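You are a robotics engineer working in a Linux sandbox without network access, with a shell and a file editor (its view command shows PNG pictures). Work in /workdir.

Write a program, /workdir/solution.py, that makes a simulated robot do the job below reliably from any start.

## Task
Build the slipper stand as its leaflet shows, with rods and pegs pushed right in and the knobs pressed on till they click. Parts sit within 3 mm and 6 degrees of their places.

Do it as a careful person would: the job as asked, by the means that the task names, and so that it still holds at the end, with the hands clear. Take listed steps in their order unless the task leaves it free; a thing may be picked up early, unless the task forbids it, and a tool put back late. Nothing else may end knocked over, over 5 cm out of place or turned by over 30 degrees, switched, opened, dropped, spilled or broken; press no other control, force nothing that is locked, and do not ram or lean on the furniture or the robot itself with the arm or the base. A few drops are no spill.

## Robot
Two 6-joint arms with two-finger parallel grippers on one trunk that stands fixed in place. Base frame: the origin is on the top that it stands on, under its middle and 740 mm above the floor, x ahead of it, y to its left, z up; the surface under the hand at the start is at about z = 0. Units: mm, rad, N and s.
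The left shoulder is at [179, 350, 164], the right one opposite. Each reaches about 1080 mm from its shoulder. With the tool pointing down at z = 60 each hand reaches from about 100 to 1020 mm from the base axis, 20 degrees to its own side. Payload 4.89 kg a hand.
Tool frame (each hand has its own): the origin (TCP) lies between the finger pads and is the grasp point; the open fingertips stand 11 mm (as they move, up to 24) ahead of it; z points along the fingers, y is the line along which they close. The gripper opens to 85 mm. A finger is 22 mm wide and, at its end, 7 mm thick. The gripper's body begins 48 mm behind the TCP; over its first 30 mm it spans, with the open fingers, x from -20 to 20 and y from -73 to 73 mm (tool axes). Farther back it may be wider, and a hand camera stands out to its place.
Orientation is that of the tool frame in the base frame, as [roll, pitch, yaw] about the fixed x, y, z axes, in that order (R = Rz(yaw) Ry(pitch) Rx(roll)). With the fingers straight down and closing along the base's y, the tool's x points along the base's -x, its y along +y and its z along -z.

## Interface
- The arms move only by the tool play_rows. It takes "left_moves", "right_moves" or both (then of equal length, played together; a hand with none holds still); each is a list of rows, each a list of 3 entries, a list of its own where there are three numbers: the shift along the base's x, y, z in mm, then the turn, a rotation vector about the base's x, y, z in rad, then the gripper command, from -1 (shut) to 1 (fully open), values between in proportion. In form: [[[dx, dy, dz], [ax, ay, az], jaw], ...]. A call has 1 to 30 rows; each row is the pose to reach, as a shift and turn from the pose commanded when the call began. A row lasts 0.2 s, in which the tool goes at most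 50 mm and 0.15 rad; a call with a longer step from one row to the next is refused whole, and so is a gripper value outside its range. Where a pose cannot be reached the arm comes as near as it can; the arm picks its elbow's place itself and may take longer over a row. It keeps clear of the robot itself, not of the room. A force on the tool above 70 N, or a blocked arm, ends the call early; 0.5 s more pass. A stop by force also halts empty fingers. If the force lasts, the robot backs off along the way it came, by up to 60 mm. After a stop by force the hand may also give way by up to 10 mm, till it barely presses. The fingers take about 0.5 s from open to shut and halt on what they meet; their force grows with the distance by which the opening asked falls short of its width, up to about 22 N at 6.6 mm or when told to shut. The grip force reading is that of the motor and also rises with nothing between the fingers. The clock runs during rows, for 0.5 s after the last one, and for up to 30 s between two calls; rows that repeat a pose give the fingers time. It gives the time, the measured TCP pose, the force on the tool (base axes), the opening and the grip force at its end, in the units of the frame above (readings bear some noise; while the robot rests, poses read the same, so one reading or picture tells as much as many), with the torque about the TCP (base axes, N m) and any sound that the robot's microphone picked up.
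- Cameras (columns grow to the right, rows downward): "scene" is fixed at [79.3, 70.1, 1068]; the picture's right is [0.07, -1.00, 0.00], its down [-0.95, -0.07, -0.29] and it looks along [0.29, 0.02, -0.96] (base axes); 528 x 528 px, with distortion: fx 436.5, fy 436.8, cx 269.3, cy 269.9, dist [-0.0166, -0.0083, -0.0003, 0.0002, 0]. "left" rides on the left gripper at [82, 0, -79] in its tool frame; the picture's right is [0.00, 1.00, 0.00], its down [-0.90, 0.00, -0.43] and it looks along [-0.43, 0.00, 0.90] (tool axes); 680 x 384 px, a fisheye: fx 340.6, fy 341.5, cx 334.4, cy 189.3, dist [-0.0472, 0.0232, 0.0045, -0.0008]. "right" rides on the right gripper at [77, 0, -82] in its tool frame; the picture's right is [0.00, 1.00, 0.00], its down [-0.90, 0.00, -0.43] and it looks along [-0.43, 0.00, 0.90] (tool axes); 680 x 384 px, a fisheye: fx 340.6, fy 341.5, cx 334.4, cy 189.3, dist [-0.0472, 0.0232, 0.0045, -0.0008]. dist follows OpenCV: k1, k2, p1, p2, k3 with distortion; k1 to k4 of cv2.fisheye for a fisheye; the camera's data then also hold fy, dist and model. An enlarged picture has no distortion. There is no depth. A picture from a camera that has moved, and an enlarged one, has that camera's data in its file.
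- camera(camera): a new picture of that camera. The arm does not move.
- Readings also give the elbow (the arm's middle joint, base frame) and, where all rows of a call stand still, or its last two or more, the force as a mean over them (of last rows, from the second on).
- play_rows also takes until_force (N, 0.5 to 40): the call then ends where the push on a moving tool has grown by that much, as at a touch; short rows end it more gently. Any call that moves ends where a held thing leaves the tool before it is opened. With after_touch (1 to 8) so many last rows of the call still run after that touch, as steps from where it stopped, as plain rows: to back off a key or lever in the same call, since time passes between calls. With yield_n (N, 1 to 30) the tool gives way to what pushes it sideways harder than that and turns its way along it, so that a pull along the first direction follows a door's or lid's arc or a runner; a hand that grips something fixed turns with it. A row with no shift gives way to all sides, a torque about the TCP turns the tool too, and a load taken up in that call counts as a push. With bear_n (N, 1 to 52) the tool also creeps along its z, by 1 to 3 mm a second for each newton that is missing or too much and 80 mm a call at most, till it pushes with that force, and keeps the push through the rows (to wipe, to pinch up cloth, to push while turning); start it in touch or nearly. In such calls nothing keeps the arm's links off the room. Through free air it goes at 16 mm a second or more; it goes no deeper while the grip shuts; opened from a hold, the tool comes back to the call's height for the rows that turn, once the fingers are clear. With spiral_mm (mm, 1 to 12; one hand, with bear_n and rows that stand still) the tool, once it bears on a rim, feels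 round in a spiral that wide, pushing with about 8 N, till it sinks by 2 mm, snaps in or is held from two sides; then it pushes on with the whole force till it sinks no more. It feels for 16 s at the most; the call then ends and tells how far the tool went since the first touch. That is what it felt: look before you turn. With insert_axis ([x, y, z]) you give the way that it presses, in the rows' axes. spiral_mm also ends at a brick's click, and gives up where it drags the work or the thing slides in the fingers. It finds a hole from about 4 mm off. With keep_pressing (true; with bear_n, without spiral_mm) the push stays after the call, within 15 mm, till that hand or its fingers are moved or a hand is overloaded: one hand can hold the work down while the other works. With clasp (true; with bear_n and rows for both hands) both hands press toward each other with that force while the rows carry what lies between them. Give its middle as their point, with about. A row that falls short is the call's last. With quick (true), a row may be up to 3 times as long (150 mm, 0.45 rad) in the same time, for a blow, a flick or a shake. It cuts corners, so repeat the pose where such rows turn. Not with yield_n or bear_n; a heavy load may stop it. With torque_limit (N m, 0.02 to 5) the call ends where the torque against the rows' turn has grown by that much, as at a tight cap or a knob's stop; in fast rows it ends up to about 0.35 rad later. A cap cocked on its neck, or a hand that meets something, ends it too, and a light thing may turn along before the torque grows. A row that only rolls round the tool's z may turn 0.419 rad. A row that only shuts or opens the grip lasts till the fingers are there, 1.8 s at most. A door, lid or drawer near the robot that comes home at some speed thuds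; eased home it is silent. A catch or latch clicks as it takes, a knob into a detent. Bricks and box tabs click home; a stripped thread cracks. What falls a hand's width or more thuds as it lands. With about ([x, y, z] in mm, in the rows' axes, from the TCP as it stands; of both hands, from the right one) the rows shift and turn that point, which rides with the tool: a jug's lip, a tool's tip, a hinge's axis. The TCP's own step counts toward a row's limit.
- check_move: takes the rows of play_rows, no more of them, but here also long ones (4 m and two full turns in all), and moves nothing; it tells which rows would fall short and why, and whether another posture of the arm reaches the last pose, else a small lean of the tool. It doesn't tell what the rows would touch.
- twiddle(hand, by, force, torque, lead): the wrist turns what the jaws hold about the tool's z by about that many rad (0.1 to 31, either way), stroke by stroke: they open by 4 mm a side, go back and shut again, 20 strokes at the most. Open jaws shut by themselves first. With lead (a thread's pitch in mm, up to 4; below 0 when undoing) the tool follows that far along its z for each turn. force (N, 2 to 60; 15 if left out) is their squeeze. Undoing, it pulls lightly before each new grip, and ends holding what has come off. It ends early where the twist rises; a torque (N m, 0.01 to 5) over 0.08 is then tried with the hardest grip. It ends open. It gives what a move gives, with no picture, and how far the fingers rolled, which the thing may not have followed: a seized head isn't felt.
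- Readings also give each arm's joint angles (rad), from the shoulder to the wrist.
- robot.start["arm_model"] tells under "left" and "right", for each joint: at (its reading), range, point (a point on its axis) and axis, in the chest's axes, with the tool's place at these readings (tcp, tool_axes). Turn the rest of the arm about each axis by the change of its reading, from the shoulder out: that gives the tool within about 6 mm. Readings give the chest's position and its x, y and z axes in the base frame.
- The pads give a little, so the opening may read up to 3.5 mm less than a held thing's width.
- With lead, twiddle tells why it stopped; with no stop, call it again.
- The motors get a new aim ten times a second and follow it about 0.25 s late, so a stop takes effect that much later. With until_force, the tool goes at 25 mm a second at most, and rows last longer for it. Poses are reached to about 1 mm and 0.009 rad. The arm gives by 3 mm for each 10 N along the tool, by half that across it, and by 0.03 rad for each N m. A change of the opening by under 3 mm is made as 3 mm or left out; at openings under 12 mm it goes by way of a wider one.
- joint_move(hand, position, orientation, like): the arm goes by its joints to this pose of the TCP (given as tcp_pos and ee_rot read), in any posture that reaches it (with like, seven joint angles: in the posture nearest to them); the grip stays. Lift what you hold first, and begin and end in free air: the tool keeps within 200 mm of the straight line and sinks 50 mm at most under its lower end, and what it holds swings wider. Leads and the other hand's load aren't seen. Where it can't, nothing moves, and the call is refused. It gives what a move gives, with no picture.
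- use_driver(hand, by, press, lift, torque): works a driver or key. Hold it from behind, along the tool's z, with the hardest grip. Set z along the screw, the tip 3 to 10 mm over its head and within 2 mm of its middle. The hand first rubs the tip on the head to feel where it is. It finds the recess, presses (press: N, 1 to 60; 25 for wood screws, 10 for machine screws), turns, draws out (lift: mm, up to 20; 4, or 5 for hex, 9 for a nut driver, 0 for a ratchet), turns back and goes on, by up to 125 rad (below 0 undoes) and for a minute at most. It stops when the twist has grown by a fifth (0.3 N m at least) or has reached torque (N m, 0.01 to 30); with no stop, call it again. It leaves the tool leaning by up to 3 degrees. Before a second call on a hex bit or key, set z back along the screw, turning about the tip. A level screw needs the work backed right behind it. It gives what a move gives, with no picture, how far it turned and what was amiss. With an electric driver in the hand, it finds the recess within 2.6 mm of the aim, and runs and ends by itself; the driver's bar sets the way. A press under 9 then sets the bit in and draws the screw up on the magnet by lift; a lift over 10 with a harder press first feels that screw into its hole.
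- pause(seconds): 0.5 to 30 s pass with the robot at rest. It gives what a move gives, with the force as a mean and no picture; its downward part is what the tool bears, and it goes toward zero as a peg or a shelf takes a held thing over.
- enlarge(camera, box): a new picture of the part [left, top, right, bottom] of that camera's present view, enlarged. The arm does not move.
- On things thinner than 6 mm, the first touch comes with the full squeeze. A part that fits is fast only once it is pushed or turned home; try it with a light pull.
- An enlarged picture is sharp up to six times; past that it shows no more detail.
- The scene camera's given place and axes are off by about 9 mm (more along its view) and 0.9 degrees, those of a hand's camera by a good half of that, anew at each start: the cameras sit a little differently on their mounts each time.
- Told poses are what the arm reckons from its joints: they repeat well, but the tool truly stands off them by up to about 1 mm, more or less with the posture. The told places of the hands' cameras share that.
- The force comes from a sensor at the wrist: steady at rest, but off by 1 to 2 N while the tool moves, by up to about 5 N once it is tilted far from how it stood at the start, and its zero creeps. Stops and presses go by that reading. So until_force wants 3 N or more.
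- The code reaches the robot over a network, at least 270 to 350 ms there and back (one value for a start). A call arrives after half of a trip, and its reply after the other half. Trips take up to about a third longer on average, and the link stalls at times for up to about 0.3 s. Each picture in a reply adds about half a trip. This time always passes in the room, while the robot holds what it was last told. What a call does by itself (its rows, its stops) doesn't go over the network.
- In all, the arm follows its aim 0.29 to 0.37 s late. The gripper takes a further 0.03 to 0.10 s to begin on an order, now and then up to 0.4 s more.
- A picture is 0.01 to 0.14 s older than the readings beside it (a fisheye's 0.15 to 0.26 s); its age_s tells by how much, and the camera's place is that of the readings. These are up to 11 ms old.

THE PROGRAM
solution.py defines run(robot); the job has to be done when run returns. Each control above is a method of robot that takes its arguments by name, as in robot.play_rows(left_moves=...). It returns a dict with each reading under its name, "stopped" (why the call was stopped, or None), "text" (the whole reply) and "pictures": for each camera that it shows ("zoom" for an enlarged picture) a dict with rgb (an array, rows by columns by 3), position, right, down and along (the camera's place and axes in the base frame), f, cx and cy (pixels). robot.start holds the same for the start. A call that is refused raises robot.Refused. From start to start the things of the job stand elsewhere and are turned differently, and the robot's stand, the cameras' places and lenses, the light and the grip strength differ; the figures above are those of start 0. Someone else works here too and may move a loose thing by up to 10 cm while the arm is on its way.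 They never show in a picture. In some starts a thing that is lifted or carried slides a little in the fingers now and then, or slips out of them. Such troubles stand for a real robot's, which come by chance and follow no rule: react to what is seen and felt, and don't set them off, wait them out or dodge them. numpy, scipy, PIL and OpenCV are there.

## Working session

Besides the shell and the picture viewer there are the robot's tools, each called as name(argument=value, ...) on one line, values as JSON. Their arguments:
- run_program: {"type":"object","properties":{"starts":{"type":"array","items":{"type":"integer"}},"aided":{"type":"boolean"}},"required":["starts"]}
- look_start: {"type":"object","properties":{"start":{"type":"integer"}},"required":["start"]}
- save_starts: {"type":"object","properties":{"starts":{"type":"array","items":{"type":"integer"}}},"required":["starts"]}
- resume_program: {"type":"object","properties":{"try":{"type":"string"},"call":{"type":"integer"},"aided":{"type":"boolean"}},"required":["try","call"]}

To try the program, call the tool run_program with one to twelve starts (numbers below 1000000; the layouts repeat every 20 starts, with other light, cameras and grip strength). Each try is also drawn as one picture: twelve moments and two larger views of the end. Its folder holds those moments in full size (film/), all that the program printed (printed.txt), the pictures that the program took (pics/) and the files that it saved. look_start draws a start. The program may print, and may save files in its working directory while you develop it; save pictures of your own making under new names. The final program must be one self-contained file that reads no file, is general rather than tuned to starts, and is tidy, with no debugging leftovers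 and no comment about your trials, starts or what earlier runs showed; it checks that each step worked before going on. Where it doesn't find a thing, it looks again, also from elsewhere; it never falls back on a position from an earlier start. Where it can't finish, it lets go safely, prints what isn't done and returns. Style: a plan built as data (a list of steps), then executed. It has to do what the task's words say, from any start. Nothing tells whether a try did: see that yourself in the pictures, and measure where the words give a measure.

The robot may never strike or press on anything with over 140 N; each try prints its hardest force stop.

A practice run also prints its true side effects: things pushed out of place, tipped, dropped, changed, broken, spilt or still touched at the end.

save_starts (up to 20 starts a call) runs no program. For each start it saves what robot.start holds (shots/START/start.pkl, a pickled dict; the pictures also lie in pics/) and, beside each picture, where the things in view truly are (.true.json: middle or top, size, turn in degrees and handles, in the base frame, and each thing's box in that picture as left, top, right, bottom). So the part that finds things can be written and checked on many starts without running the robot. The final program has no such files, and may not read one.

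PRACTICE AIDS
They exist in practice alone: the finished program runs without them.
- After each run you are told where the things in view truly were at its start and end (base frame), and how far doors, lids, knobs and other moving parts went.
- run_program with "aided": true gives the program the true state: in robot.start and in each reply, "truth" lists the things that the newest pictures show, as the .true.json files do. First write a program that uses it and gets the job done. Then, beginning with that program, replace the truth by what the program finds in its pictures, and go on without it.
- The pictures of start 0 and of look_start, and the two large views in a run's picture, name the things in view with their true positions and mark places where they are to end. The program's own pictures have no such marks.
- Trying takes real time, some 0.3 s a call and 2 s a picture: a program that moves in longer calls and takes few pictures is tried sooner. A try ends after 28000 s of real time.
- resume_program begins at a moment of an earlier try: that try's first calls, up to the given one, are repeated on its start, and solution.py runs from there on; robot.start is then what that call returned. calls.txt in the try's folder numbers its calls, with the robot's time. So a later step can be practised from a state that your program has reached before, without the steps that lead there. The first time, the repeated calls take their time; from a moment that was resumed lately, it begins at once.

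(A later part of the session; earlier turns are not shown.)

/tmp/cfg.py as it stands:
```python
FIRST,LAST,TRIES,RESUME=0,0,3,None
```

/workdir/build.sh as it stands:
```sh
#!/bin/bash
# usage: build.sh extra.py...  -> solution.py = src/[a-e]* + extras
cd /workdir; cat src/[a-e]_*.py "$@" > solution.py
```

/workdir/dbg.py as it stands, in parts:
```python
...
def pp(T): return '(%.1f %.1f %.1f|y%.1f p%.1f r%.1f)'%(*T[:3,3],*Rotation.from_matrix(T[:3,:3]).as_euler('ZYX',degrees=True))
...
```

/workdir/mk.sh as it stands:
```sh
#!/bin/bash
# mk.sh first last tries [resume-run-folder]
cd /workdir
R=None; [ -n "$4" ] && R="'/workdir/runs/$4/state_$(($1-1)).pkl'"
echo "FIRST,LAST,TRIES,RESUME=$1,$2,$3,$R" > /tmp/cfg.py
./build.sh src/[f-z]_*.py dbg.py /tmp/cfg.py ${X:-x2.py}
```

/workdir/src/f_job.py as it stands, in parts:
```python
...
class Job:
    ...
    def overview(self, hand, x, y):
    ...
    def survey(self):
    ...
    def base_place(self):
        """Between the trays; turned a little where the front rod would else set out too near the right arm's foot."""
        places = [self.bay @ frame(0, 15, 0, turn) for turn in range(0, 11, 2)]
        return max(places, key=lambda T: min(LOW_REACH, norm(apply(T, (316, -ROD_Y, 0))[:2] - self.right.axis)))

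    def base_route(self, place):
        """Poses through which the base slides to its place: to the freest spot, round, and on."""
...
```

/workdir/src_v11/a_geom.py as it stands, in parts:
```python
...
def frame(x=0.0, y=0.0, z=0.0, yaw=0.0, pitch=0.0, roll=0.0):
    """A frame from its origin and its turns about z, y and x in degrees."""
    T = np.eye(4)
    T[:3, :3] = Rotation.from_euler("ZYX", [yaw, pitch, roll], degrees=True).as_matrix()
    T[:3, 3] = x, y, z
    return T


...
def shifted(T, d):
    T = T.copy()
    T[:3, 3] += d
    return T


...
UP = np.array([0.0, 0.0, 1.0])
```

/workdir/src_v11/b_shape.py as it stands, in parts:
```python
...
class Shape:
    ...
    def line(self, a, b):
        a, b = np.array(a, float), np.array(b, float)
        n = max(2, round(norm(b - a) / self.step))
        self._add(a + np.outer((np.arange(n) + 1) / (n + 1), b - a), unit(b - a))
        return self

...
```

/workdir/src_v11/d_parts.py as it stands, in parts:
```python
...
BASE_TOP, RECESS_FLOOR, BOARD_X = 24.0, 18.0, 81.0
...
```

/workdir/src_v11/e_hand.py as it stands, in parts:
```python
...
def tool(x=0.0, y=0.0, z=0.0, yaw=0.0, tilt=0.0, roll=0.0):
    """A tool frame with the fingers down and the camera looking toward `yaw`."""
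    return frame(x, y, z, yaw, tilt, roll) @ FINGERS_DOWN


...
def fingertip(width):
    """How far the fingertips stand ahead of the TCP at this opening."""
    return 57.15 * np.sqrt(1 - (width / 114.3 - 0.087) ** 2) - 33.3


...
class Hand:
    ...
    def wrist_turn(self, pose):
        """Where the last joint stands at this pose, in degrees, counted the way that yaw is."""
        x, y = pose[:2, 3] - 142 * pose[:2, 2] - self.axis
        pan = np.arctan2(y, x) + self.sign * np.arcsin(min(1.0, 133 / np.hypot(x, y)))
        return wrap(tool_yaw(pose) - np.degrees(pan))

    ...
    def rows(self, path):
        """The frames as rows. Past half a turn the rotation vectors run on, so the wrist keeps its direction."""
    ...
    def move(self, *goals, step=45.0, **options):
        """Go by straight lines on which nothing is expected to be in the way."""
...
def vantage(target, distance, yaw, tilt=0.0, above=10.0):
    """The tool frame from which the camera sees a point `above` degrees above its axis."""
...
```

```bash
cd /workdir; sed -n 245,470p src/f_job.py
```

```text
    def place_base(self, step):
        if self.bay is None:
            self.survey()
        self.stand = self.find_base()
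        self.stand = self.calibrate(self.right)
        self.stand = self.stand @ frame(yaw=180 * (self.stand[1, 0] > 0))
        self.stand = self.stand @ frame(yaw=180 * (not self.label_shows(self.right, self.stand)))
        place = self.base_place()
        for _ in range(4):
            if near(self.stand, place, 12, 4):
                break
            self.slide_base(self.right, place)
        if not near(self.stand, place, 30, 12):
            raise Trouble("the base is not in its place")
        if not self.label_shows(self.right, self.stand):
            raise Trouble("the label is not in front")
        self.park(self.right)
        self.travel(self.left, vantage(apply(self.stand, (0, 0, BASE_TOP)), 300, -85))
        seen = self.calibrate(self.left)
        self.left.shift_error = self.stand[:3, 3] - seen[:3, 3]

    def drag(self, hand, goal):
        """Move with something that rubs on the table and may catch now and then."""
        for _ in range(4):
            caught = hand.play(hand.line(hand.goal, goal, 12), until_force=25)
            hand.settle()
            if not caught:
                return
        raise Trouble("the base does not slide")

    def base_grip(self, hand, route):
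        """A pinch on the wall between a slot and the base's end, and as much of the route as the arm then follows."""
        for count in range(len(route), 0, -1):
            poses, options = [self.stand] + route[:count], []
            for end, yaw in itertools.product((1, -1), (90, -90)):
                grip = tool(end * 96.3, 0, BASE_TOP - 5 + fingertip(17.5), yaw)
                if hand.turns_through([T @ grip for T in poses], 30):
                    nearest = min(norm((T @ grip)[:2, 3]) for T in poses)
                    farthest_turn = max(abs(hand.wrist_turn(T @ grip)) for T in poses)
                    options.append((min(nearest, 250) - 0.3 * farthest_turn, grip))
            for _, grip in sorted(options, key=lambda option: -option[0]):
                if hand.reaches(shifted(self.stand @ grip, 60 * UP), *[T @ grip for T in poses]):
                    log("basegrip", count, len(route), pp(grip))
                    return grip, route[:count]
        raise Trouble("no grip on the base is in reach")

    def slide_base(self, hand, place):
        """Slide the base toward its place. It twists in the pinch, so it is watched on the way."""
        grip, route = self.base_grip(hand, self.base_route(place))
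        hand.opening = 22
        for height in (130, 14):
            hand.move(shifted(self.stand @ grip, height * UP))
            self.sight_stand(hand)
        hand.move(shifted(self.stand @ grip, 10 * UP))
        if hand.feel(-10 * UP, 6) and hand.pose[2, 3] > grip[2, 3] + 2:
            raise Trouble("the finger missed the base's slot")
        hand.set_opening(0)
        if abs(hand.width - 16.5) > 4:
            raise Trouble("the base is not between the fingers")
        held = grip
        for T in route + route[-1:] * 4:
            if not hand.turns_through([hand.goal, T @ held], 5):
                break
            self.drag(hand, T @ held)
            view = hand.snap(box_of(BASE, T, 20))
            guesses = [hand.pose @ frame(yaw=lag) @ inv(grip) for lag in range(-16, 17, 8)]
            pose, share = best_fit(BASE, guesses, [view], (1.5, 3, 0.3, 0.03, 0.03, 2))
            if share < 0.4:
                self.stand = T
                break
            self.stand = frame(*pose[:2, 3], 0, heading(pose))
            held = inv(self.stand) @ hand.goal
            log("slid", pp(self.stand), "for", pp(T), "held", pp(held))
            if T is route[-1] and near(self.stand, T, 7, 2):
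                break
        hand.move(self.stand @ grip)
        hand.set_opening(23)
        hand.move(shifted(hand.goal, 60 * UP))
        hand.opening = FULL_OPEN
        hand.move(vantage(apply(self.stand, (0, 0, BASE_TOP)), 300, heading(self.stand) + 90))
        self.sight_stand(hand, 8)

    # ------------------------------------------------------------ fetching a part

    def has_room(self, goal):
        """Whether at this frame of the tool the hand keeps off table and stand, and the wrist off the walls."""
        x, y, z = apply(inv(self.stand) @ goal, HULL).T
        top = 172 if sum(step.kind == "side board" for step in self.mounted) == 2 else 50
        across, back, _ = apply(inv(self.bay) @ goal, (0, 0, -400))
        return (z > np.where((abs(x) < 115) & (abs(y) < 75), top, 22)).all() and abs(across) < 650 and back < 230

    def grip_for(self, hand, kind, pose, holds):
        """A hold that the arm reaches, with its most upright frame; or None.

        What has failed or has a finger on the sign comes last, and so does the yaw that turns the wrist farther."""
        def drawbacks(choice):
            hold, goal = choice[0], pose @ choice[1]
            alike = [norm((goal - T)[:3, 3]) < 12 and abs(goal[:2, 1] @ T[:2, 1]) > 0.5 for T in self.failed_grips]
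            x, y, _ = abs(apply(inv(goal) @ self.trays["right"], SIGN_IN_TRAY)).T
            on_sign = ((x < 15) & (abs(y - hold.opening / 2 - 7) < 13)).any()
            return sum(alike) + on_sign, len(hold.yaws) > 1 and abs(hand.wrist_turn(goal)) > 110

        choices = [(hold, grip) for hold in holds for grip in hold.frames(LEANS if kind.round else (0,))]
        for hold, grip in sorted(choices, key=drawbacks):
            goal = level(pose) @ grip
            nearer = hand.nearer(goal, 6)
            if self.has_room(goal) and hand.reaches(nearer @ frame(z=-150), nearer, shifted(nearer, 45 * UP)):
                log("grip", pp(grip), round(norm(goal[:2, 3] - hand.axis)))
                return hold, grip
        return None

    def locate(self, hand, kind, rough, eye):
        """The true pose of a part that was spotted from `eye`, at whatever height it lies; or None."""
        views, middle = [], rough[:3, 3] + UP * (kind.level - kind.rest)
        tilt = min(np.clip((420 - middle[0]) / 9, 5, 24), (160 + self.bay[0, 3] - middle[0]) / 8)
        about = frame(*middle, roll=16 * hand.sign * (kind.shape is BOARD))
        for yaw, more in ((0, -8), (-25 * hand.sign, 9)):
            self.travel(hand, about @ vantage((0, 0, 0), 320, yaw, tilt + more, 13), 200)
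            views.append(self.snap(hand, box_of(kind.shape, rough, 25)))
        guesses = [(rough, (4, 4, 1.5, 0.3, 0.3, 4))]
        if kind.lying is None:
            crest = frame(z=kind.level - kind.rest)
            guesses += [(rough @ crest @ frame(roll=lean) @ inv(crest), (3, 3, 1, 2, 0.3, 3)) for lean in (6, -6)]
        else:
            ray = (middle - eye) / (middle - eye)[2]
            slant = frame(pitch=800 / np.ptp(kind.shape.corners[:, 0])) if kind.round else frame(roll=18)
            for turn, top in itertools.product((frame(), slant, inv(slant)), (TRAY_FLOOR, 0, 13, BASE_TOP)):
                guess = shifted(rough, ray * (top + kind.lying - rough[2, 3])) @ turn
                guesses.append((guess, (4, 4, 3, 0.3 if kind.round else 4, 3, 4)))
            guesses = [g for g in guesses if g[0][2, 3] > RECESS_FLOOR or not self.over_stand(rough)]
        best, best_share = None, 0.38
        for guess, spread in guesses:
            pose, _ = fit(kind.shape, guess, views, spread)
            share = min(fit(kind.shape, pose, [view], (1, 1, 0.3, 0.3, 1, 0.5), nearby=True)[1] for view in views)
            if share > best_share + 0.06 and coloured(kind, views[0], pose, self.cast[hand.side]):
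                best, best_share = pose, share
            if best_share > 0.65:
                break
        return best

    def find(self, hand, kind, centre):
        """The pose of a loose part of this kind round a point of the table, or None."""
        view = self.overview(hand, *centre)
        found = spot(kind, view, centre, 200, self.cast[hand.side])
        log("found", kind.name, [(round(s, 2), pp(T)) for s, T in found if s > 0.3])
        least = 0.55 if kind.colour is wood else 0.45
        found = [(score < found[0][0] - 0.15, hand.sign * T[1, 3], T)
                 for score, T in found if score > least and self.within_bounds(hand, T)]
        for _, _, rough in sorted(found, key=lambda f: f[:2]):
            rough = rough @ frame(yaw=180 * (kind.period == 180 and rough[1, 0] > 0))
            pose = self.locate(hand, kind, rough, view.eye)
            if pose is not None:
                return pose
        return None

    def search(self, hand, kind):
        """Look for a part where it was last let go, in its tray, and all over this side of the table."""
        tray = self.trays[hand.side][:2, 3]
        for centre in self.left_at + [tray, tray] + [apply(self.bay, (-hand.sign * x, y, 0))[:2] for x, y in (
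                (100, -120), (400, 100), (400, -150), (-200, -100))]:
            pose = self.find(hand, kind, centre)
            if pose is None and kind.shape is BOARD:
                pose = self.stand_up(hand, centre)
            if pose is not None:
                return pose
        raise Trouble(f"no {kind.name} is to be seen")

    def within_bounds(self, hand, pose):
        """Whether this is a place for a loose part: off the leaflet, the walls, the other arm and what is mounted."""
        x, y, _ = apply(inv(self.bay), pose[:3, 3])
        among_mounted = self.over_stand(pose) and len(self.mounted) > 1
        return -580 < hand.sign * x < 260 and -260 < y < (135 if abs(x) < 260 else 225) and not among_mounted

    def over_stand(self, pose):
        x, y, _ = apply(inv(self.stand), pose[:3, 3])
        return abs(x) < 120 and abs(y) < 75

    def sight_again(self, hand, kind, pose, spread, least):
        """The pose of a part that the hand is about to grip; it may have been moved meanwhile."""
        view = hand.snap(box_of(kind.shape, pose, 15))
        pose, share = fit(kind.shape, pose, [view], spread)
        if share < least or (kind.lying is not None and not ends_show(kind.shape, pose, view)):
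            raise Trouble(f"the {kind.name} is not where it was")
        return pose

    def take(self, hand, kind, pose, choice):
        """Grip a part and lift it."""
        if choice is None:
            raise Trouble(f"there is no grip on the {kind.name}")
        hold, grip = choice
        hand.opening = hold.opening
        hand.move(*[level(pose) @ grip @ frame(z=-back) for back in (150, 45)])
        hand.settle()
        seen = self.sight_again(hand, kind, pose, (2, 2, 0.3, 0.3, 0.5, 1.5), 0.45)
        pose = level(seen)
        self.failed_grips.append(pose @ grip)
        hand.move(pose @ grip @ frame(z=-30))
        if hand.feel(30 * (pose @ grip)[:3, 2], 5, 5):
            log("touched early", untwist(inv(pose @ grip) @ hand.pose))
            if norm((hand.pose - pose @ grip)[:3, 3]) > min(8, -hold.tips if kind.round else 8):
                raise Trouble(f"the fingers do not get round the {kind.name}")
            hand.move(hand.goal @ frame(z=fingertip(hold.opening) - fingertip(hold.width) - 1.5))
        self.sight_again(hand, kind, seen, (1, 1, 0.3, 0.3, 0.5, 0.5), 0.35)
        hand.set_opening(0)
        log("width", hand.width, "force", hand.force)
        if abs(hand.width - hold.width) > 2.5:
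            hand.set_opening(hold.opening)
            raise Trouble(f"the fingers did not close on the {kind.name} alone")
        self.failed_grips = []
        hand.taken_at, hand.hold, hand.load = hand.goal, hold, inv(grip)
        hand.load[[0, 2], 3] = (inv(hand.pose) @ pose)[[0, 2], 3]
        hand.move(shifted(hand.goal, 40 * UP), step=10)
        hand.rest()
        log("width", hand.width, "force", hand.force, hand.torque, "load", pp(hand.load))
        if not hand.holds:
            raise Trouble(f"the {kind.name} is not in the hand")
        if grip[2, 2] > -0.995:
            hand.move(hand.goal @ frame(z=-80))

    def put_down(self, hand, goal, height=230.0):
        """Set the held part down where the tool's frame `goal` has it resting, and let go."""
        self.travel(hand, shifted(goal, 35 * UP), height)
        hand.feel(-40 * UP, 4, 4)
        pose, hand.load = hand.pose @ hand.load, None
        self.left_at = [pose[:2, 3]]
        hand.set_opening(hand.width + 15)
```

```bash
cd /workdir; sed -n 470,660p src/f_job.py; ls runs | tail -5
```

```text
        hand.set_opening(hand.width + 15)
        hand.move(hand.goal @ frame(z=-40))
        return pose

    def bore_shows(self, hand, pose):
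        """Whether the knob's end at -x is the open one."""
        hand.move(vantage(pose[:3, 3], 190, heading(pose), -15, -5))
        view = hand.snap(box_of(KNOB, pose))
        face, _ = fit(KNOB, pose, [view], (1.5, 1.5, 0.3, 0.3, 0.3, 1.5))
        rings = [apply(face, Shape().ring(-12.5, 0, 0, radius).points[None]) for radius in (2.5, 6.7)]
        middle, round_it = (np.median(view.sample(view.tones, view.project(ring))) for ring in rings)
        log("bore", middle, round_it)
        return middle < 0.85 * round_it

    def relay(self, hand, kind, pose):
        """Lay a part where the fingers get well round it: on its tray's floor, or if it is long, behind the tray."""
        self.take(hand, kind, pose, self.grip_for(hand, kind, pose, RELAY_HOLDS[kind.name]))
        tray, height = self.trays[hand.side], 230
        if kind.shape is KNOB:
            place = min((tray @ frame(60, 25, TRAY_FLOOR + kind.lying, yaw) for yaw in (0, 180)),
                        key=lambda T: abs(wrap(tool_yaw(hand.placing(T, True)) - tool_yaw(hand.goal))))
            height = 80 if norm((pose - tray)[:2, 3]) < 170 else 230
        elif kind.shape is FALLEN_BOARD:
            place = tray @ frame(52, 35, TRAY_FLOOR + kind.lying)
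        else:
            place = tray @ frame(-60 * hand.sign, 178, kind.lying, 90 + 90 * hand.sign)
        pose = self.put_down(hand, hand.placing(place, kind.round), height)
        pose = frame(*pose[:2, 3], place[2, 3], heading(place))
        pose = self.locate(hand, kind, pose, pose[:3, 3] + 300 * UP)
        if pose is None:
            raise Trouble(f"the {kind.name} is not where it was put")
        return pose

    def stand_up(self, hand, centre):
        """Look for a side board that has fallen flat, and stand it on its tongue. Returns its pose then, or None."""
        kind = KINDS["fallen board"]
        pose = self.find(hand, kind, centre)
        if pose is None:
            return None
        pose = self.relay(hand, kind, pose)
        self.take(hand, kind, pose, self.grip_for(hand, kind, pose, [HOLDS[kind.name]]))
        place = self.trays[hand.side] @ frame(60, 35, TRAY_FLOOR + 77, 180, -90)
        for _ in range(2):
            self.travel(hand, shifted(hand.placing(place, False), 60 * UP), 230)
            self.sight_load(hand, kind)
        self.put_down(hand, hand.placing(place, False), 0)
        return self.find(hand, KINDS["side board"], place[:2, 3])

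    def fetch(self, hand, kind):
        """Find a part and take it as it is to be held for mounting."""
        pose, holds = self.search(hand, kind), [HOLDS[kind.name]]
        awkward = kind.shape is KNOB or (kind.round and len(self.failed_grips) > 1 and pose[2, 3] < kind.rest - 4)
        choice = None if awkward else self.grip_for(hand, kind, pose, holds)
        if choice is None and kind.round:
            pose = self.relay(hand, kind, pose)
            if kind.shape is KNOB:
                pose = level(pose) @ frame(yaw=180 * self.bore_shows(hand, level(pose)))
            choice = self.grip_for(hand, kind, pose, holds)
        self.take(hand, kind, pose, choice)

    def sight_load(self, hand, kind, also=np.zeros((0, 3))):
        """Look at the part in the hand and bring its place there up to date."""
        view = self.snap(hand, np.vstack([box_of(kind.shape, hand.pose @ hand.load), also]))
        pose = hand.pose @ hand.load
        pose = edge_on(view, edge_on(view, pose)) if kind.shape is SIGN else pose
        pose, share = follow(kind.shape, pose, [view], (3, 0.5, 3, 0.3, 3, 0.5))
        if share < 0.5:
            guesses = [hand.pose @ frame(pitch=turn) @ hand.load for turn in range(-18, 19, 6)]
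            pose, share = best_fit(kind.shape, guesses, [view], (5, 0.5, 5, 0.3, 3, 0.5))
        if share < 0.4 or not hand.holds:
            raise Trouble(f"the {kind.name} is not in the hand as it was")
        hand.load = inv(hand.pose) @ pose
        log("load", pp(hand.load), round(share, 2))
        view.blockers.append((kind.shape, pose))
        return view

    # ------------------------------------------------------------ lining a part up

    def gap(self, hand, step):
        """How far the held part's tip still has to go."""
        return (apply(step.seat, step.tip) - apply(inv(self.site) @ hand.pose @ hand.load, step.tip)) @ step.way

    def before(self, hand, step, distance):
        """The tool's frame that has the held part lined up this far before its seat."""
        return hand.placing(self.site @ shifted(step.seat, -distance * np.array(step.way)), KINDS[step.kind].round)

    def witness(self, hand, step, gate):
        """The other hand's camera measures the rod against the hole that it enters next, from two sides."""
        other, views = self.other(hand), []
        hole = apply(step.seat, step.tip) - gate * np.array(step.way)
        board = self.stand @ frame(np.copysign(BOARD_X, hole[0]), 0, BASE_TOP)
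        for lean in (27, -27):
            goal = self.stand @ frame(*hole, roll=lean + 0.1 * hole[1]) @ vantage((10, 0, 0), 200, 180, 10, 3)
            self.travel(other, goal, 240 if norm(goal[:2, 3] - other.goal[:2, 3]) < 130 else 300)
            view = self.snap(other, apply(self.stand, square(hole + (35, 0, 0), 75)))
            view.blockers = view.blockers[:1] + [(ROD, hand.pose @ hand.load)]
            seen, share = follow(BOARD, board, [view], (2, 2, 1, 1, 1.5, 0.5))
            if share < 0.5:
                raise Moved("the side board is not where it was")
            there = apply(self.stand, hole)
            log("board off", apply(inv(self.stand) @ seen @ inv(board), there) - hole, round(share, 2))
            view.pose = shifted(view.pose, there - apply(seen @ inv(board), there))
            view.blockers[1:] = [(BOARD, self.stand @ frame(x, 0, BASE_TOP)) for x in (-BOARD_X, BOARD_X)]
            views.append(view)
        spread = (1.5, 1.5, 2.5, 0.03, 1.2, 0.5)
        pose, share = fit(ROD, hand.pose @ hand.load, views, spread)
        if share < 0.55:
            guesses = [hand.pose @ frame(pitch=droop) @ hand.load for droop in range(-9, 10, 3)]
            pose, share = best_fit(ROD, guesses, views, spread)
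        if share < 0.5:
            raise Trouble("the rod is not to be seen")
        log("witness", apply(inv(self.stand) @ pose, step.tip), "own", apply(inv(self.stand) @ hand.pose @ hand.load, step.tip), round(share, 2))
        hand.load = inv(hand.pose) @ pose

    def look(self, hand, step, gate):
        """Measure the held part and, where it shows, what the part goes into."""
        kind = KINDS[step.kind]
        if step.kind == "rod":
            self.sight_load(hand, kind)
            self.witness(hand, step, gate)
        elif step.kind == "knob":
            rod = self.stand @ frame(0, *step.seat[1:3, 3])
            view = self.sight_load(hand, kind, box_of(ROD_STUB, rod))
            view.blockers = []
            seen, share = fit(ROD_STUB, rod, [view], (0.3, 0.8, 0.1, 0.03, 0.03, 0.03))
            log("stub", (inv(rod) @ seen)[:3, 3], share)
            if share > 0.7 and norm((seen - rod)[:3, 3]) < 3:
                self.site = shifted(self.stand, (seen - rod)[:3, 3])
        elif step.kind == "sign":
            rail = self.site @ frame(z=RAIL_Z)
            view = self.sight_load(hand, kind, box_of(RAIL, rail))
            rail, share = follow(RAIL, rail, [view], (2, 1, 0.3, 0.1, 0.1, 0.5))
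            if share < 0.5:
                raise Moved("the cross rail is not where it was")
            self.site = frame(*rail[:2, 3], 0, heading(rail))
        elif step.kind in ("cross rail", "peg"):
            self.sight_load(hand, kind)
        else:
            self.sight_stand(hand, 2, self.sight_load(hand, kind, box_of(BASE, self.stand)))

    def line_up(self, hand, step, gate, aside):
        """Bring the part's tip, truly aligned, to just before an opening."""
        tip, way = np.array(step.tip), self.stand[:3, :3] @ step.way
        self.look(hand, step, gate)
        for _ in range(3):
            hand.turn_to(self.before(hand, step, gate + 9), apply(hand.load, tip), way)
            self.look(hand, step, gate)
            if norm(untwist(inv(self.before(hand, step, gate)) @ hand.pose)[3:]) < 0.03:
                break
        for distance in (5.5, 2):
            if hand.home_in(shifted(self.before(hand, step, gate + distance), aside), apply(hand.load, tip)):
                break
        log("lined", pp(inv(self.site) @ hand.pose @ hand.load), apply(inv(self.site) @ hand.pose @ hand.load, tip))

    def swing(self, hand, step, gate):
        """Swing a rod about the hole that it is in, till its tip points at the other one."""
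        way = self.stand[:3, :3] @ step.way
        for _ in range(3):
            self.witness(hand, step, gate)
            rod, gap = hand.pose @ hand.load, self.gap(hand, step)
            miss = apply(self.stand @ step.seat, step.tip) - gap * way - apply(rod, step.tip)
            log("miss", miss)
            if norm(miss) < 1.3:
                break
            arm = step.gates[0] - 6 - gap
            pivot = np.array(step.tip) + (arm, 0, 0)
            about = frame(*apply(rod, pivot))
            hand.turn_to(about @ twist(np.r_[0, 0, 0, np.cross(way, miss) / arm]) @ inv(about) @ hand.goal,
                         apply(hand.load, pivot), way)

    def advance(self, hand, step, gap):
        """Push the part on until it is this far from its seat, giving way to what presses on it from the side."""
        way = self.stand[:3, :3] @ step.way
        for _ in range(4):
            hand.feel(way * (self.gap(hand, step) - (gap or -3)), 5, 6)
            log("part", pp(inv(self.site) @ hand.pose @ hand.load), round(self.gap(hand, step), 1))
            if self.gap(hand, step) < gap + 2.5:
                return True
            if step.way[2]:
                break
            hand.rest()
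            aside = np.cross(way, np.cross(hand.force - hand.idle, way))
            log("aside", aside)
            if norm(aside) < 1.5:
                break
            hand.move(shifted(hand.goal, unit(aside)))
        return False

    def withdraw(self, hand, step, gap):
        hand.feel(self.stand[:3, :3] @ step.way * min(0, self.gap(hand, step) - gap), 15, 6)

075_start357
075_start359
075_start361
076_start16
077_start16
```

```bash
cd /workdir; cat > x16.py <<'EOF'
def run(robot):
    job=Job(robot); job.survey(); h=job.right; L=job.left
    job.overview(h,280,60)
    h.move(vantage((300,60,24),300,0))
    print('RES tray',pp(job.trays['left']),pp(job.bay),pp(L.goal))
    for park in (None,tool(420,520,330),tool(300,600,330)):
        if park is not None:
            L.move(park)
        r0=robot.pause(seconds=0.5)
        print('RES park',pp(L.goal),r0['left_elbow'],r0['left_joint angles'])
        for x,y,a in ((120,120,-135),(90,180,-175),(190,240,-135),(150,240,-175),(150,152,-60),(150,40,-90)):
            job.stand=frame(x,y,0,a)
            r=job.base_route(job.base_place())
            out=[]
            for end, yaw in itertools.product((1, -1), (90, -90)):
                grip = tool(end * 96.3, 0, BASE_TOP - 5 + fingertip(17.5), yaw)
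                path=[h.goal]
                for g in (shifted(job.stand@grip,130*UP),shifted(job.stand@grip,60*UP),job.stand@grip,r[0]@grip):
                    path += h.line(path[-1], g, 400)[::-4][::-1]
                t=robot.check_move(right_moves=h.rows(path[1:]))['text']
                out.append('(%.0f,%.0f t%.0f):%s'%(*(job.stand@grip)[:2,3],h.wrist_turn(job.stand@grip),'OK' if 'every row is in reach' in t else ('arm' if 'other arm' in t else t[:60])))
            print('RES',x,y,a,*out)
    print(' '*2600)
EOF
X=x16.py ./mk.sh 0 0 3; cat g.sh
```

```text
#!/bin/bash
# g.sh run [extra pattern]
grep -E "TROUBLE|===|bear_n|TOUCH|heard|STATE|Error|^[a-z]${2:+|$2}" /workdir/runs/$1*/printed.txt | grep -vE '^(found|width|cal|label|pivot|slid)' | cut -c1-${W:-200}
```

run_program(starts=[16])

```text
start 16: the program ran to its end; ended at 60 s after 88 calls; force stops 0; side effects: none; picture: runs/078_start16/film.png
truly, at the start (base frame, mm): slipper stand base middle [221.0, 122.0, 12.0], turned 84.0 degrees; heel plate middle [361.0, 371.0, 20.0], turned -88.0 degrees; cross rail middle [363.0, -199.0, 20.0], turned -88.0 degrees; slipper sign middle [431.0, -136.0, 22.0], turned -88.0 degrees; side board middle [349.0, 543.0, 86.0], turned -88.0 degrees; brass rod middle [253.0, -206.0, 22.0], turned 2.0 degrees; locking peg middle [237.0, 346.0, 22.0], turned -177.0 degrees; side board middle [352.0, 483.0, 86.0], turned -88.0 degrees; brass rod middle [298.0, -204.0, 22.0], turned 2.0 degrees; locking peg middle [436.0, -276.0, 22.0], turned -169.0 degrees; rod knob middle [231.0, 509.0, 22.0], turned 3.0 degrees; rod knob middle [234.0, 439.0, 22.0], turned 3.0 degrees; board tray middle [319.0, 430.0, 11.0], turned -88.0 degrees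; slipper stand leaflet middle [554.0, 124.0, 133.0], turned -88.0 degrees; rod tray middle [345.0, -200.0, 10.0], turned -88.0 degrees
truly, at the end (base frame, mm): slipper stand base middle [221.0, 122.0, 12.0], turned 84.0 degrees; heel plate middle [361.0, 371.0, 20.0], turned -88.0 degrees; cross rail middle [363.0, -199.0, 20.0], turned -88.0 degrees; slipper sign middle [431.0, -136.0, 22.0], turned -88.0 degrees; side board middle [349.0, 543.0, 86.0], turned -88.0 degrees; brass rod middle [253.0, -206.0, 22.0], turned 2.0 degrees; locking peg middle [237.0, 346.0, 22.0], turned -177.0 degrees; side board middle [352.0, 483.0, 86.0], turned -88.0 degrees; brass rod middle [298.0, -204.0, 22.0], turned 2.0 degrees; locking peg middle [436.0, -276.0, 22.0], turned -169.0 degrees; rod knob middle [231.0, 509.0, 22.0], turned 3.0 degrees; rod knob middle [234.0, 439.0, 22.0], turned 3.0 degrees; slipper stand leaflet middle [554.0, 124.0, 133.0], turned -88.0 degrees; rod tray middle [345.0, -200.0, 10.0], turned -88.0 degrees; board tray middle [319.0, 430.0, 11.0], turned -88.0 degrees
```

```bash
cd /workdir; grep RES runs/078*/printed.txt
```

```text
RES tray (324.0 434.0 0.0|y-87.0 p0.0 r0.0) (335.0 122.0 0.0|y-87.0 p0.0 r0.0) (380.0 434.0 330.0|y180.0 p0.0 r180.0)
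RES park (380.0 434.0 330.0|y180.0 p0.0 r180.0) [-114.0, 321.9, 539.0] [-0.476, -0.489, 0.0, 1.976, 1.487, 1.569, -0.478]
RES 120 120 -135 (52,52 t-120):right hand would fall short: row 3, 4 (row 3: the arm would  (52,52 t60):right hand would fall short: row 6, 7 (row 6: the arm would  (188,188 t-111):arm (188,188 t69):arm
RES 90 180 -175 (-6,172 t-168):arm (-6,172 t12):arm (186,188 t-151):arm (186,188 t29):arm
RES 190 240 -135 (122,172 t-116):arm (122,172 t64):arm (258,308 t-110):arm (258,308 t70):arm
RES 150 240 -175 (54,232 t-164):arm (54,232 t16):arm (246,248 t-148):arm (246,248 t32):arm
RES 150 152 -60 (198,69 t-29):OK (198,69 t151):OK (102,235 t-45):arm (102,235 t135):arm
RES 150 40 -90 (150,-56 t-55):OK (150,-56 t125):OK (150,136 t-67):arm (150,136 t113):arm
RES park (420.0 520.0 330.0|y-180.0 p0.0 r-180.0) [-51.0, 329.0, 564.1] [-0.639, -0.344, 0.0, 1.895, 1.553, 1.569, -0.641]
RES 120 120 -135 (52,52 t-120):right hand would fall short: row 3, 4 (row 3: the arm would  (52,52 t60):right hand would fall short: row 6, 7 (row 6: the arm would  (188,188 t-111):arm (188,188 t69):arm
RES 90 180 -175 (-6,172 t-168):arm (-6,172 t12):arm (186,188 t-151):arm (186,188 t29):arm
RES 190 240 -135 (122,172 t-116):arm (122,172 t64):arm (258,308 t-110):arm (258,308 t70):arm
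RES 150 240 -175 (54,232 t-164):arm (54,232 t16):arm (246,248 t-148):arm (246,248 t32):arm
RES 150 152 -60 (198,69 t-29):OK (198,69 t151):OK (102,235 t-45):arm (102,235 t135):arm
RES 150 40 -90 (150,-56 t-55):OK (150,-56 t125):OK (150,136 t-67):OK (150,136 t113):OK
RES park (300.0 600.0 330.0|y180.0 p0.0 r180.0) [-33.0, 219.0, 526.9] [-1.108, -0.548, 0.0, 2.004, 1.456, 1.569, -1.108]
RES 120 120 -135 (52,52 t-120):arm (52,52 t60):arm (188,188 t-111):arm (188,188 t69):arm
RES 90 180 -175 (-6,172 t-168):arm (-6,172 t12):arm (186,188 t-151):arm (186,188 t29):arm
RES 190 240 -135 (122,172 t-116):arm (122,172 t64):arm (258,308 t-110):arm (258,308 t70):arm
RES 150 240 -175 (54,232 t-164):arm (54,232 t16):arm (246,248 t-148):arm (246,248 t32):arm
RES 150 152 -60 (198,69 t-29):OK (198,69 t151):OK (102,235 t-45):arm (102,235 t135):arm
RES 150 40 -90 (150,-56 t-55):OK (150,-56 t125):OK (150,136 t-67):arm (150,136 t113):arm
```

```bash
cd /workdir; grep -n "RECESS_FLOOR =\|RECESS_FLOOR,\|BASE_TOP =\|BASE_TOP," src/d_parts.py | head; python - <<'EOF'
import json,glob,numpy as np
for s in range(20):
    d={}
    for f in glob.glob(f'shots/{s}/**/*.true.json',recursive=True):
        j=json.load(open(f))
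        j=j if isinstance(j,list) else j.get('things',j)
        for t in j:
            d[t['name']]=t
    g=lambda n: (d[n].get('middle')[:2], d[n].get('turn', d[n].get('turned'))) if n in d else None
    try: print(s,g('slipper stand base'),g('board tray'),g('rod tray'))
    except Exception as e: print(s,e,list(d.values())[:1])
EOF
```

```text
5:BASE_TOP, RECESS_FLOOR, BOARD_X = 24.0, 18.0, 81.0
10:BASE = (Shape(10).block(105, 75, 0, BASE_TOP, foot=False).rim(0, 66, 61, BASE_TOP)
0 'NoneType' object is not subscriptable [{'name': 'slipper stand base', 'centre': [355.0, 124.0, 12.0], 'size': [210.0, 150.0, 24.0], 'yaw': -25.0, 'tilt': 0, 'foot_top_z': [0.0, 24.0], 'box': [27, 100, 110, 237]}]
1 'NoneType' object is not subscriptable [{'name': 'slipper stand base', 'centre': [236.0, 58.0, 12.0], 'size': [210.0, 150.0, 24.0], 'yaw': -25.0, 'tilt': 0, 'foot_top_z': [0.0, 24.0], 'box': [165, -192, 380, -23]}]
2 'NoneType' object is not subscriptable [{'name': 'slipper stand base', 'centre': [200.0, 41.0, 12.0], 'size': [210.0, 150.0, 24.0], 'yaw': 100.0, 'tilt': 0, 'foot_top_z': [0.0, 24.0], 'box': [118, -192, 359, -69]}]
3 'NoneType' object is not subscriptable [{'name': 'slipper stand base', 'centre': [260.0, 59.0, 12.0], 'size': [210.0, 150.0, 24.0], 'yaw': -166.0, 'tilt': 0, 'foot_top_z': [0.0, 24.0], 'box': [14, -183, 231, -12]}]
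4 'NoneType' object is not subscriptable [{'name': 'slipper stand base', 'centre': [307.0, -22.0, 12.0], 'size': [210.0, 150.0, 24.0], 'yaw': -56.0, 'tilt': 0, 'foot_top_z': [0.0, 24.0], 'box': [109, -188, 377, 25]}]
5 'NoneType' object is not subscriptable [{'name': 'slipper stand base', 'centre': [220.0, 78.0, 12.0], 'size': [210.0, 150.0, 24.0], 'yaw': -74.0, 'tilt': 0, 'foot_top_z': [0.0, 24.0], 'box': [75, -190, 315, -1]}]
6 'NoneType' object is not subscriptable [{'name': 'slipper stand base', 'centre': [220.0, 102.0, 12.0], 'size': [210.0, 150.0, 24.0], 'yaw': 12.0, 'tilt': 0, 'foot_top_z': [0.0, 24.0], 'box': [73, -176, 287, 26]}]
7 'NoneType' object is not subscriptable [{'name': 'slipper stand base', 'centre': [276.0, 97.0, 12.0], 'size': [210.0, 150.0, 24.0], 'yaw': 156.0, 'tilt': 0, 'foot_top_z': [0.0, 24.0], 'box': [108, -153, 292, 56]}]
8 'NoneType' object is not subscriptable [{'name': 'slipper stand base', 'centre': [263.0, 92.0, 12.0], 'size': [210.0, 150.0, 24.0], 'yaw': 21.0, 'tilt': 0, 'foot_top_z': [0.0, 24.0], 'box': [55, -191, 289, -2]}]
9 'NoneType' object is not subscriptable [{'name': 'slipper stand base', 'centre': [225.0, 122.0, 12.0], 'size': [210.0, 150.0, 24.0], 'yaw': -42.0, 'tilt': 0, 'foot_top_z': [0.0, 24.0]}]
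10 'NoneType' object is not subscriptable [{'name': 'slipper stand base', 'centre': [364.0, 156.0, 12.0], 'size': [210.0, 150.0, 24.0], 'yaw': -84.0, 'tilt': 0, 'foot_top_z': [0.0, 24.0], 'box': [91, -122, 309, 44]}]
11 'NoneType' object is not subscriptable [{'name': 'slipper stand base', 'centre': [233.0, 54.0, 12.0], 'size': [210.0, 150.0, 24.0], 'yaw': -134.0, 'tilt': 0, 'foot_top_z': [0.0, 24.0], 'box': [39, -192, 338, 7]}]
12 'NoneType' object is not subscriptable [{'name': 'slipper stand base', 'centre': [242.0, -7.0, 12.0], 'size': [210.0, 150.0, 24.0], 'yaw': -43.0, 'tilt': 0, 'foot_top_z': [0.0, 24.0], 'box': [-25, -83, 100, 112]}]
13 'NoneType' object is not subscriptable [{'name': 'slipper stand base', 'centre': [296.0, 48.0, 12.0], 'size': [210.0, 150.0, 24.0], 'yaw': -94.0, 'tilt': 0, 'foot_top_z': [0.0, 24.0], 'box': [54, -184, 320, 13]}]
14 'NoneType' object is not subscriptable [{'name': 'slipper stand base', 'centre': [186.0, -14.0, 12.0], 'size': [210.0, 150.0, 24.0], 'yaw': -102.0, 'tilt': 0, 'foot_top_z': [0.0, 24.0], 'box': [150, -192, 369, -83]}]
15 'NoneType' object is not subscriptable [{'name': 'slipper stand base', 'centre': [257.0, 113.0, 12.0], 'size': [210.0, 150.0, 24.0], 'yaw': -99.0, 'tilt': 0, 'foot_top_z': [0.0, 24.0], 'box': [104, -168, 328, 0]}]
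16 'NoneType' object is not subscriptable [{'name': 'slipper stand base', 'centre': [221.0, 122.0, 12.0], 'size': [210.0, 150.0, 24.0], 'yaw': 84.0, 'tilt': 0, 'foot_top_z': [0.0, 24.0]}]
17 'NoneType' object is not subscriptable [{'name': 'slipper stand base', 'centre': [272.0, -2.0, 12.0], 'size': [210.0, 150.0, 24.0], 'yaw': 12.0, 'tilt': 0, 'foot_top_z': [0.0, 24.0], 'box': [98, -192, 347, -5]}]
18 'NoneType' object is not subscriptable [{'name': 'slipper stand base', 'centre': [305.0, 118.0, 12.0], 'size': [210.0, 150.0, 24.0], 'yaw': -118.0, 'tilt': 0, 'foot_top_z': [0.0, 24.0], 'box': [-19, -181, 219, 11]}]
19 'NoneType' object is not subscriptable [{'name': 'slipper stand base', 'centre': [278.0, 151.0, 12.0], 'size': [210.0, 150.0, 24.0], 'yaw': 149.0, 'tilt': 0, 'foot_top_z': [0.0, 24.0]}]
```

```bash
cd /workdir; python - <<'EOF'
import json,glob,numpy as np
for s in range(20):
    d={}
    for f in glob.glob(f'shots/{s}/**/*.true.json',recursive=True):
        j=json.load(open(f))
        j=j if isinstance(j,list) else j.get('things',j)
        for t in j:
            d[t['name']]=t
    g=lambda n: (d[n]['centre'][:2], d[n]['yaw']) if n in d else None
    l,r=g('board tray'),g('rod tray')
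    bay=(np.array(l[0])+r[0])/2 if l and r else None
    print(s,g('slipper stand base'),l,r,bay)
EOF
sed -n 1,40p src/d_parts.py
```

```text
0 ([355.0, 124.0], -25.0) ([399.0, 429.0], -93.0) ([369.0, -201.0], -93.0) [384. 114.]
1 ([236.0, 58.0], -25.0) ([365.0, 340.0], -87.0) ([402.0, -289.0], -87.0) [383.5  25.5]
2 ([200.0, 41.0], 100.0) ([426.0, 346.0], -97.0) ([353.0, -280.0], -97.0) [389.5  33. ]
3 ([260.0, 59.0], -166.0) ([337.0, 394.0], -88.0) ([356.0, -235.0], -88.0) [346.5  79.5]
4 ([307.0, -22.0], -56.0) ([394.0, 292.0], -91.0) ([381.0, -338.0], -91.0) [387.5 -23. ]
5 ([220.0, 78.0], -74.0) ([345.0, 385.0], -94.0) ([307.0, -244.0], -93.0) [326.   70.5]
6 ([220.0, 102.0], 12.0) ([364.0, 406.0], -93.0) ([337.0, -224.0], -92.0) [350.5  91. ]
7 ([276.0, 97.0], 156.0) ([337.0, 407.0], -89.0) ([348.0, -223.0], -89.0) [342.5  92. ]
8 ([263.0, 92.0], 21.0) ([419.0, 415.0], -95.0) ([360.0, -212.0], -95.0) [389.5 101.5]
9 ([225.0, 122.0], -42.0) ([303.0, 424.0], -91.0) ([296.0, -206.0], -91.0) [299.5 109. ]
10 ([364.0, 156.0], -84.0) ([369.0, 451.0], -90.0) ([370.0, -179.0], -90.0) [369.5 136. ]
11 ([233.0, 54.0], -134.0) ([383.0, 384.0], -90.0) ([380.0, -246.0], -90.0) [381.5  69. ]
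12 ([242.0, -7.0], -43.0) ([365.0, 317.0], -86.0) ([409.0, -312.0], -86.0) [387.    2.5]
13 ([296.0, 48.0], -94.0) ([325.0, 334.0], -90.0) ([326.0, -296.0], -90.0) [325.5  19. ]
14 ([186.0, -14.0], -102.0) None ([273.0, -316.0], -90.0) None
15 ([257.0, 113.0], -99.0) ([353.0, 436.0], -92.0) ([335.0, -194.0], -92.0) [344. 121.]
16 ([221.0, 122.0], 84.0) ([319.0, 430.0], -88.0) ([345.0, -200.0], -88.0) [332. 115.]
17 ([272.0, -2.0], 12.0) ([364.0, 314.0], -86.0) ([409.0, -314.0], -86.0) [386.5   0. ]
18 ([305.0, 118.0], -118.0) ([396.0, 432.0], -89.0) ([409.0, -198.0], -89.0) [402.5 117. ]
19 ([278.0, 151.0], 149.0) ([331.0, 438.0], -91.0) ([316.0, -192.0], -91.0) [323.5 123. ]
# ---------------------------------------------------------------- the kit
# The stand's frame lies under the middle of the base, x to the right and y to the back as seen
# from the label. Rods and pegs point along their -x; a knob's bore opens toward its +x.

BASE_TOP, RECESS_FLOOR, BOARD_X = 24.0, 18.0, 81.0
ROD_Y, ROD_Z, ROD_END, KNOB_Z = 54.0, 116.0, 105.0, 115.4
RAIL_Z, PEG_Z, PEG_END, SIGN_Z = 134.0, 152.8, 120.0, 139.0
TRAY_FLOOR = 5.0

BASE = (Shape(10).block(105, 75, 0, BASE_TOP, foot=False).rim(0, 66, 61, BASE_TOP)
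        .rim(-BOARD_X, 6.55, 40.55, BASE_TOP).rim(BOARD_X, 6.55, 40.55, BASE_TOP))
PLATE = Shape(8).rim(0, 65, 60, 6).solid((-65, -60, 0), (65, 60, 6)).solid((-52, -5, 6), (52, 5, 30))
BOARD = Shape(8).block(6, 70, 0, 110).block(6, 13, 110, 138, False, False).block(6, 40, -16, 0, top=False)
for face in (-6, 6):
    BOARD.ring(face, -ROD_Y, 92, 5.75).ring(face, ROD_Y, 92, 5.75).ring(face, 0, 128.8, 4.75)
FALLEN_BOARD = BOARD.moved(frame(-61, pitch=90))    # flat, its tenon toward +x
ROD = Shape(6).tube(-99.5, 85, 5).tube(85, 101.5, 9.5).ring(85, 0, 0, 9.5).ring(-103, 0, 0, 2.5).ring(103, 0, 0, 8)
PEG = Shape(4).tube(-27, 10, 4).tube(10, 28.5, 7.5).ring(10, 0, 0, 7.5).ring(-30, 0, 0, 2).ring(30, 0, 0, 6)
KNOB = (Shape(3).tube(-9.5, 12.5, 11).tube(-12.5, -9.5, 8.6, outlined=False)
        .ring(12.5, 0, 0, 11).ring(-9.5, 0, 0, 11).ring(-12.5, 0, 0, 8))
ROD_STUB = Shape(1).tube(-97.5, -91, 5)
RAIL = (Shape(7).block(100, 22, 0, 14, foot=False).rim(0, 45.8, 2.6, 14)
        .rim(-BOARD_X, 6.6, 13.6, 14).rim(BOARD_X, 6.6, 13.6, 14))
SIGN = Shape(5).block(45, 2, 0, 32)
SIGN_IN_TRAY = [(x, 88, 38) for x in range(-105, -14, 10)]    # its top edge, as it stands in the right tray's holder


def ramp(x, zero, one):
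    return ((x - zero) / (one - zero)).clip(0, 1)


def tint(rgb, cast=(0.0, 0.0)):
    """Red over green and green over blue as logarithms, less the camera's cast, and lightness."""
    c = np.log(np.asarray(rgb, np.float32) + 8)
    return c[..., 0] - c[..., 1] - cast[0], c[..., 1] - c[..., 2] - cast[1], c.mean(-1)


def red(a, b, light):
    return ramp(a - b, 0.0, 0.12) * ramp(a, 0.1, 0.2)
```

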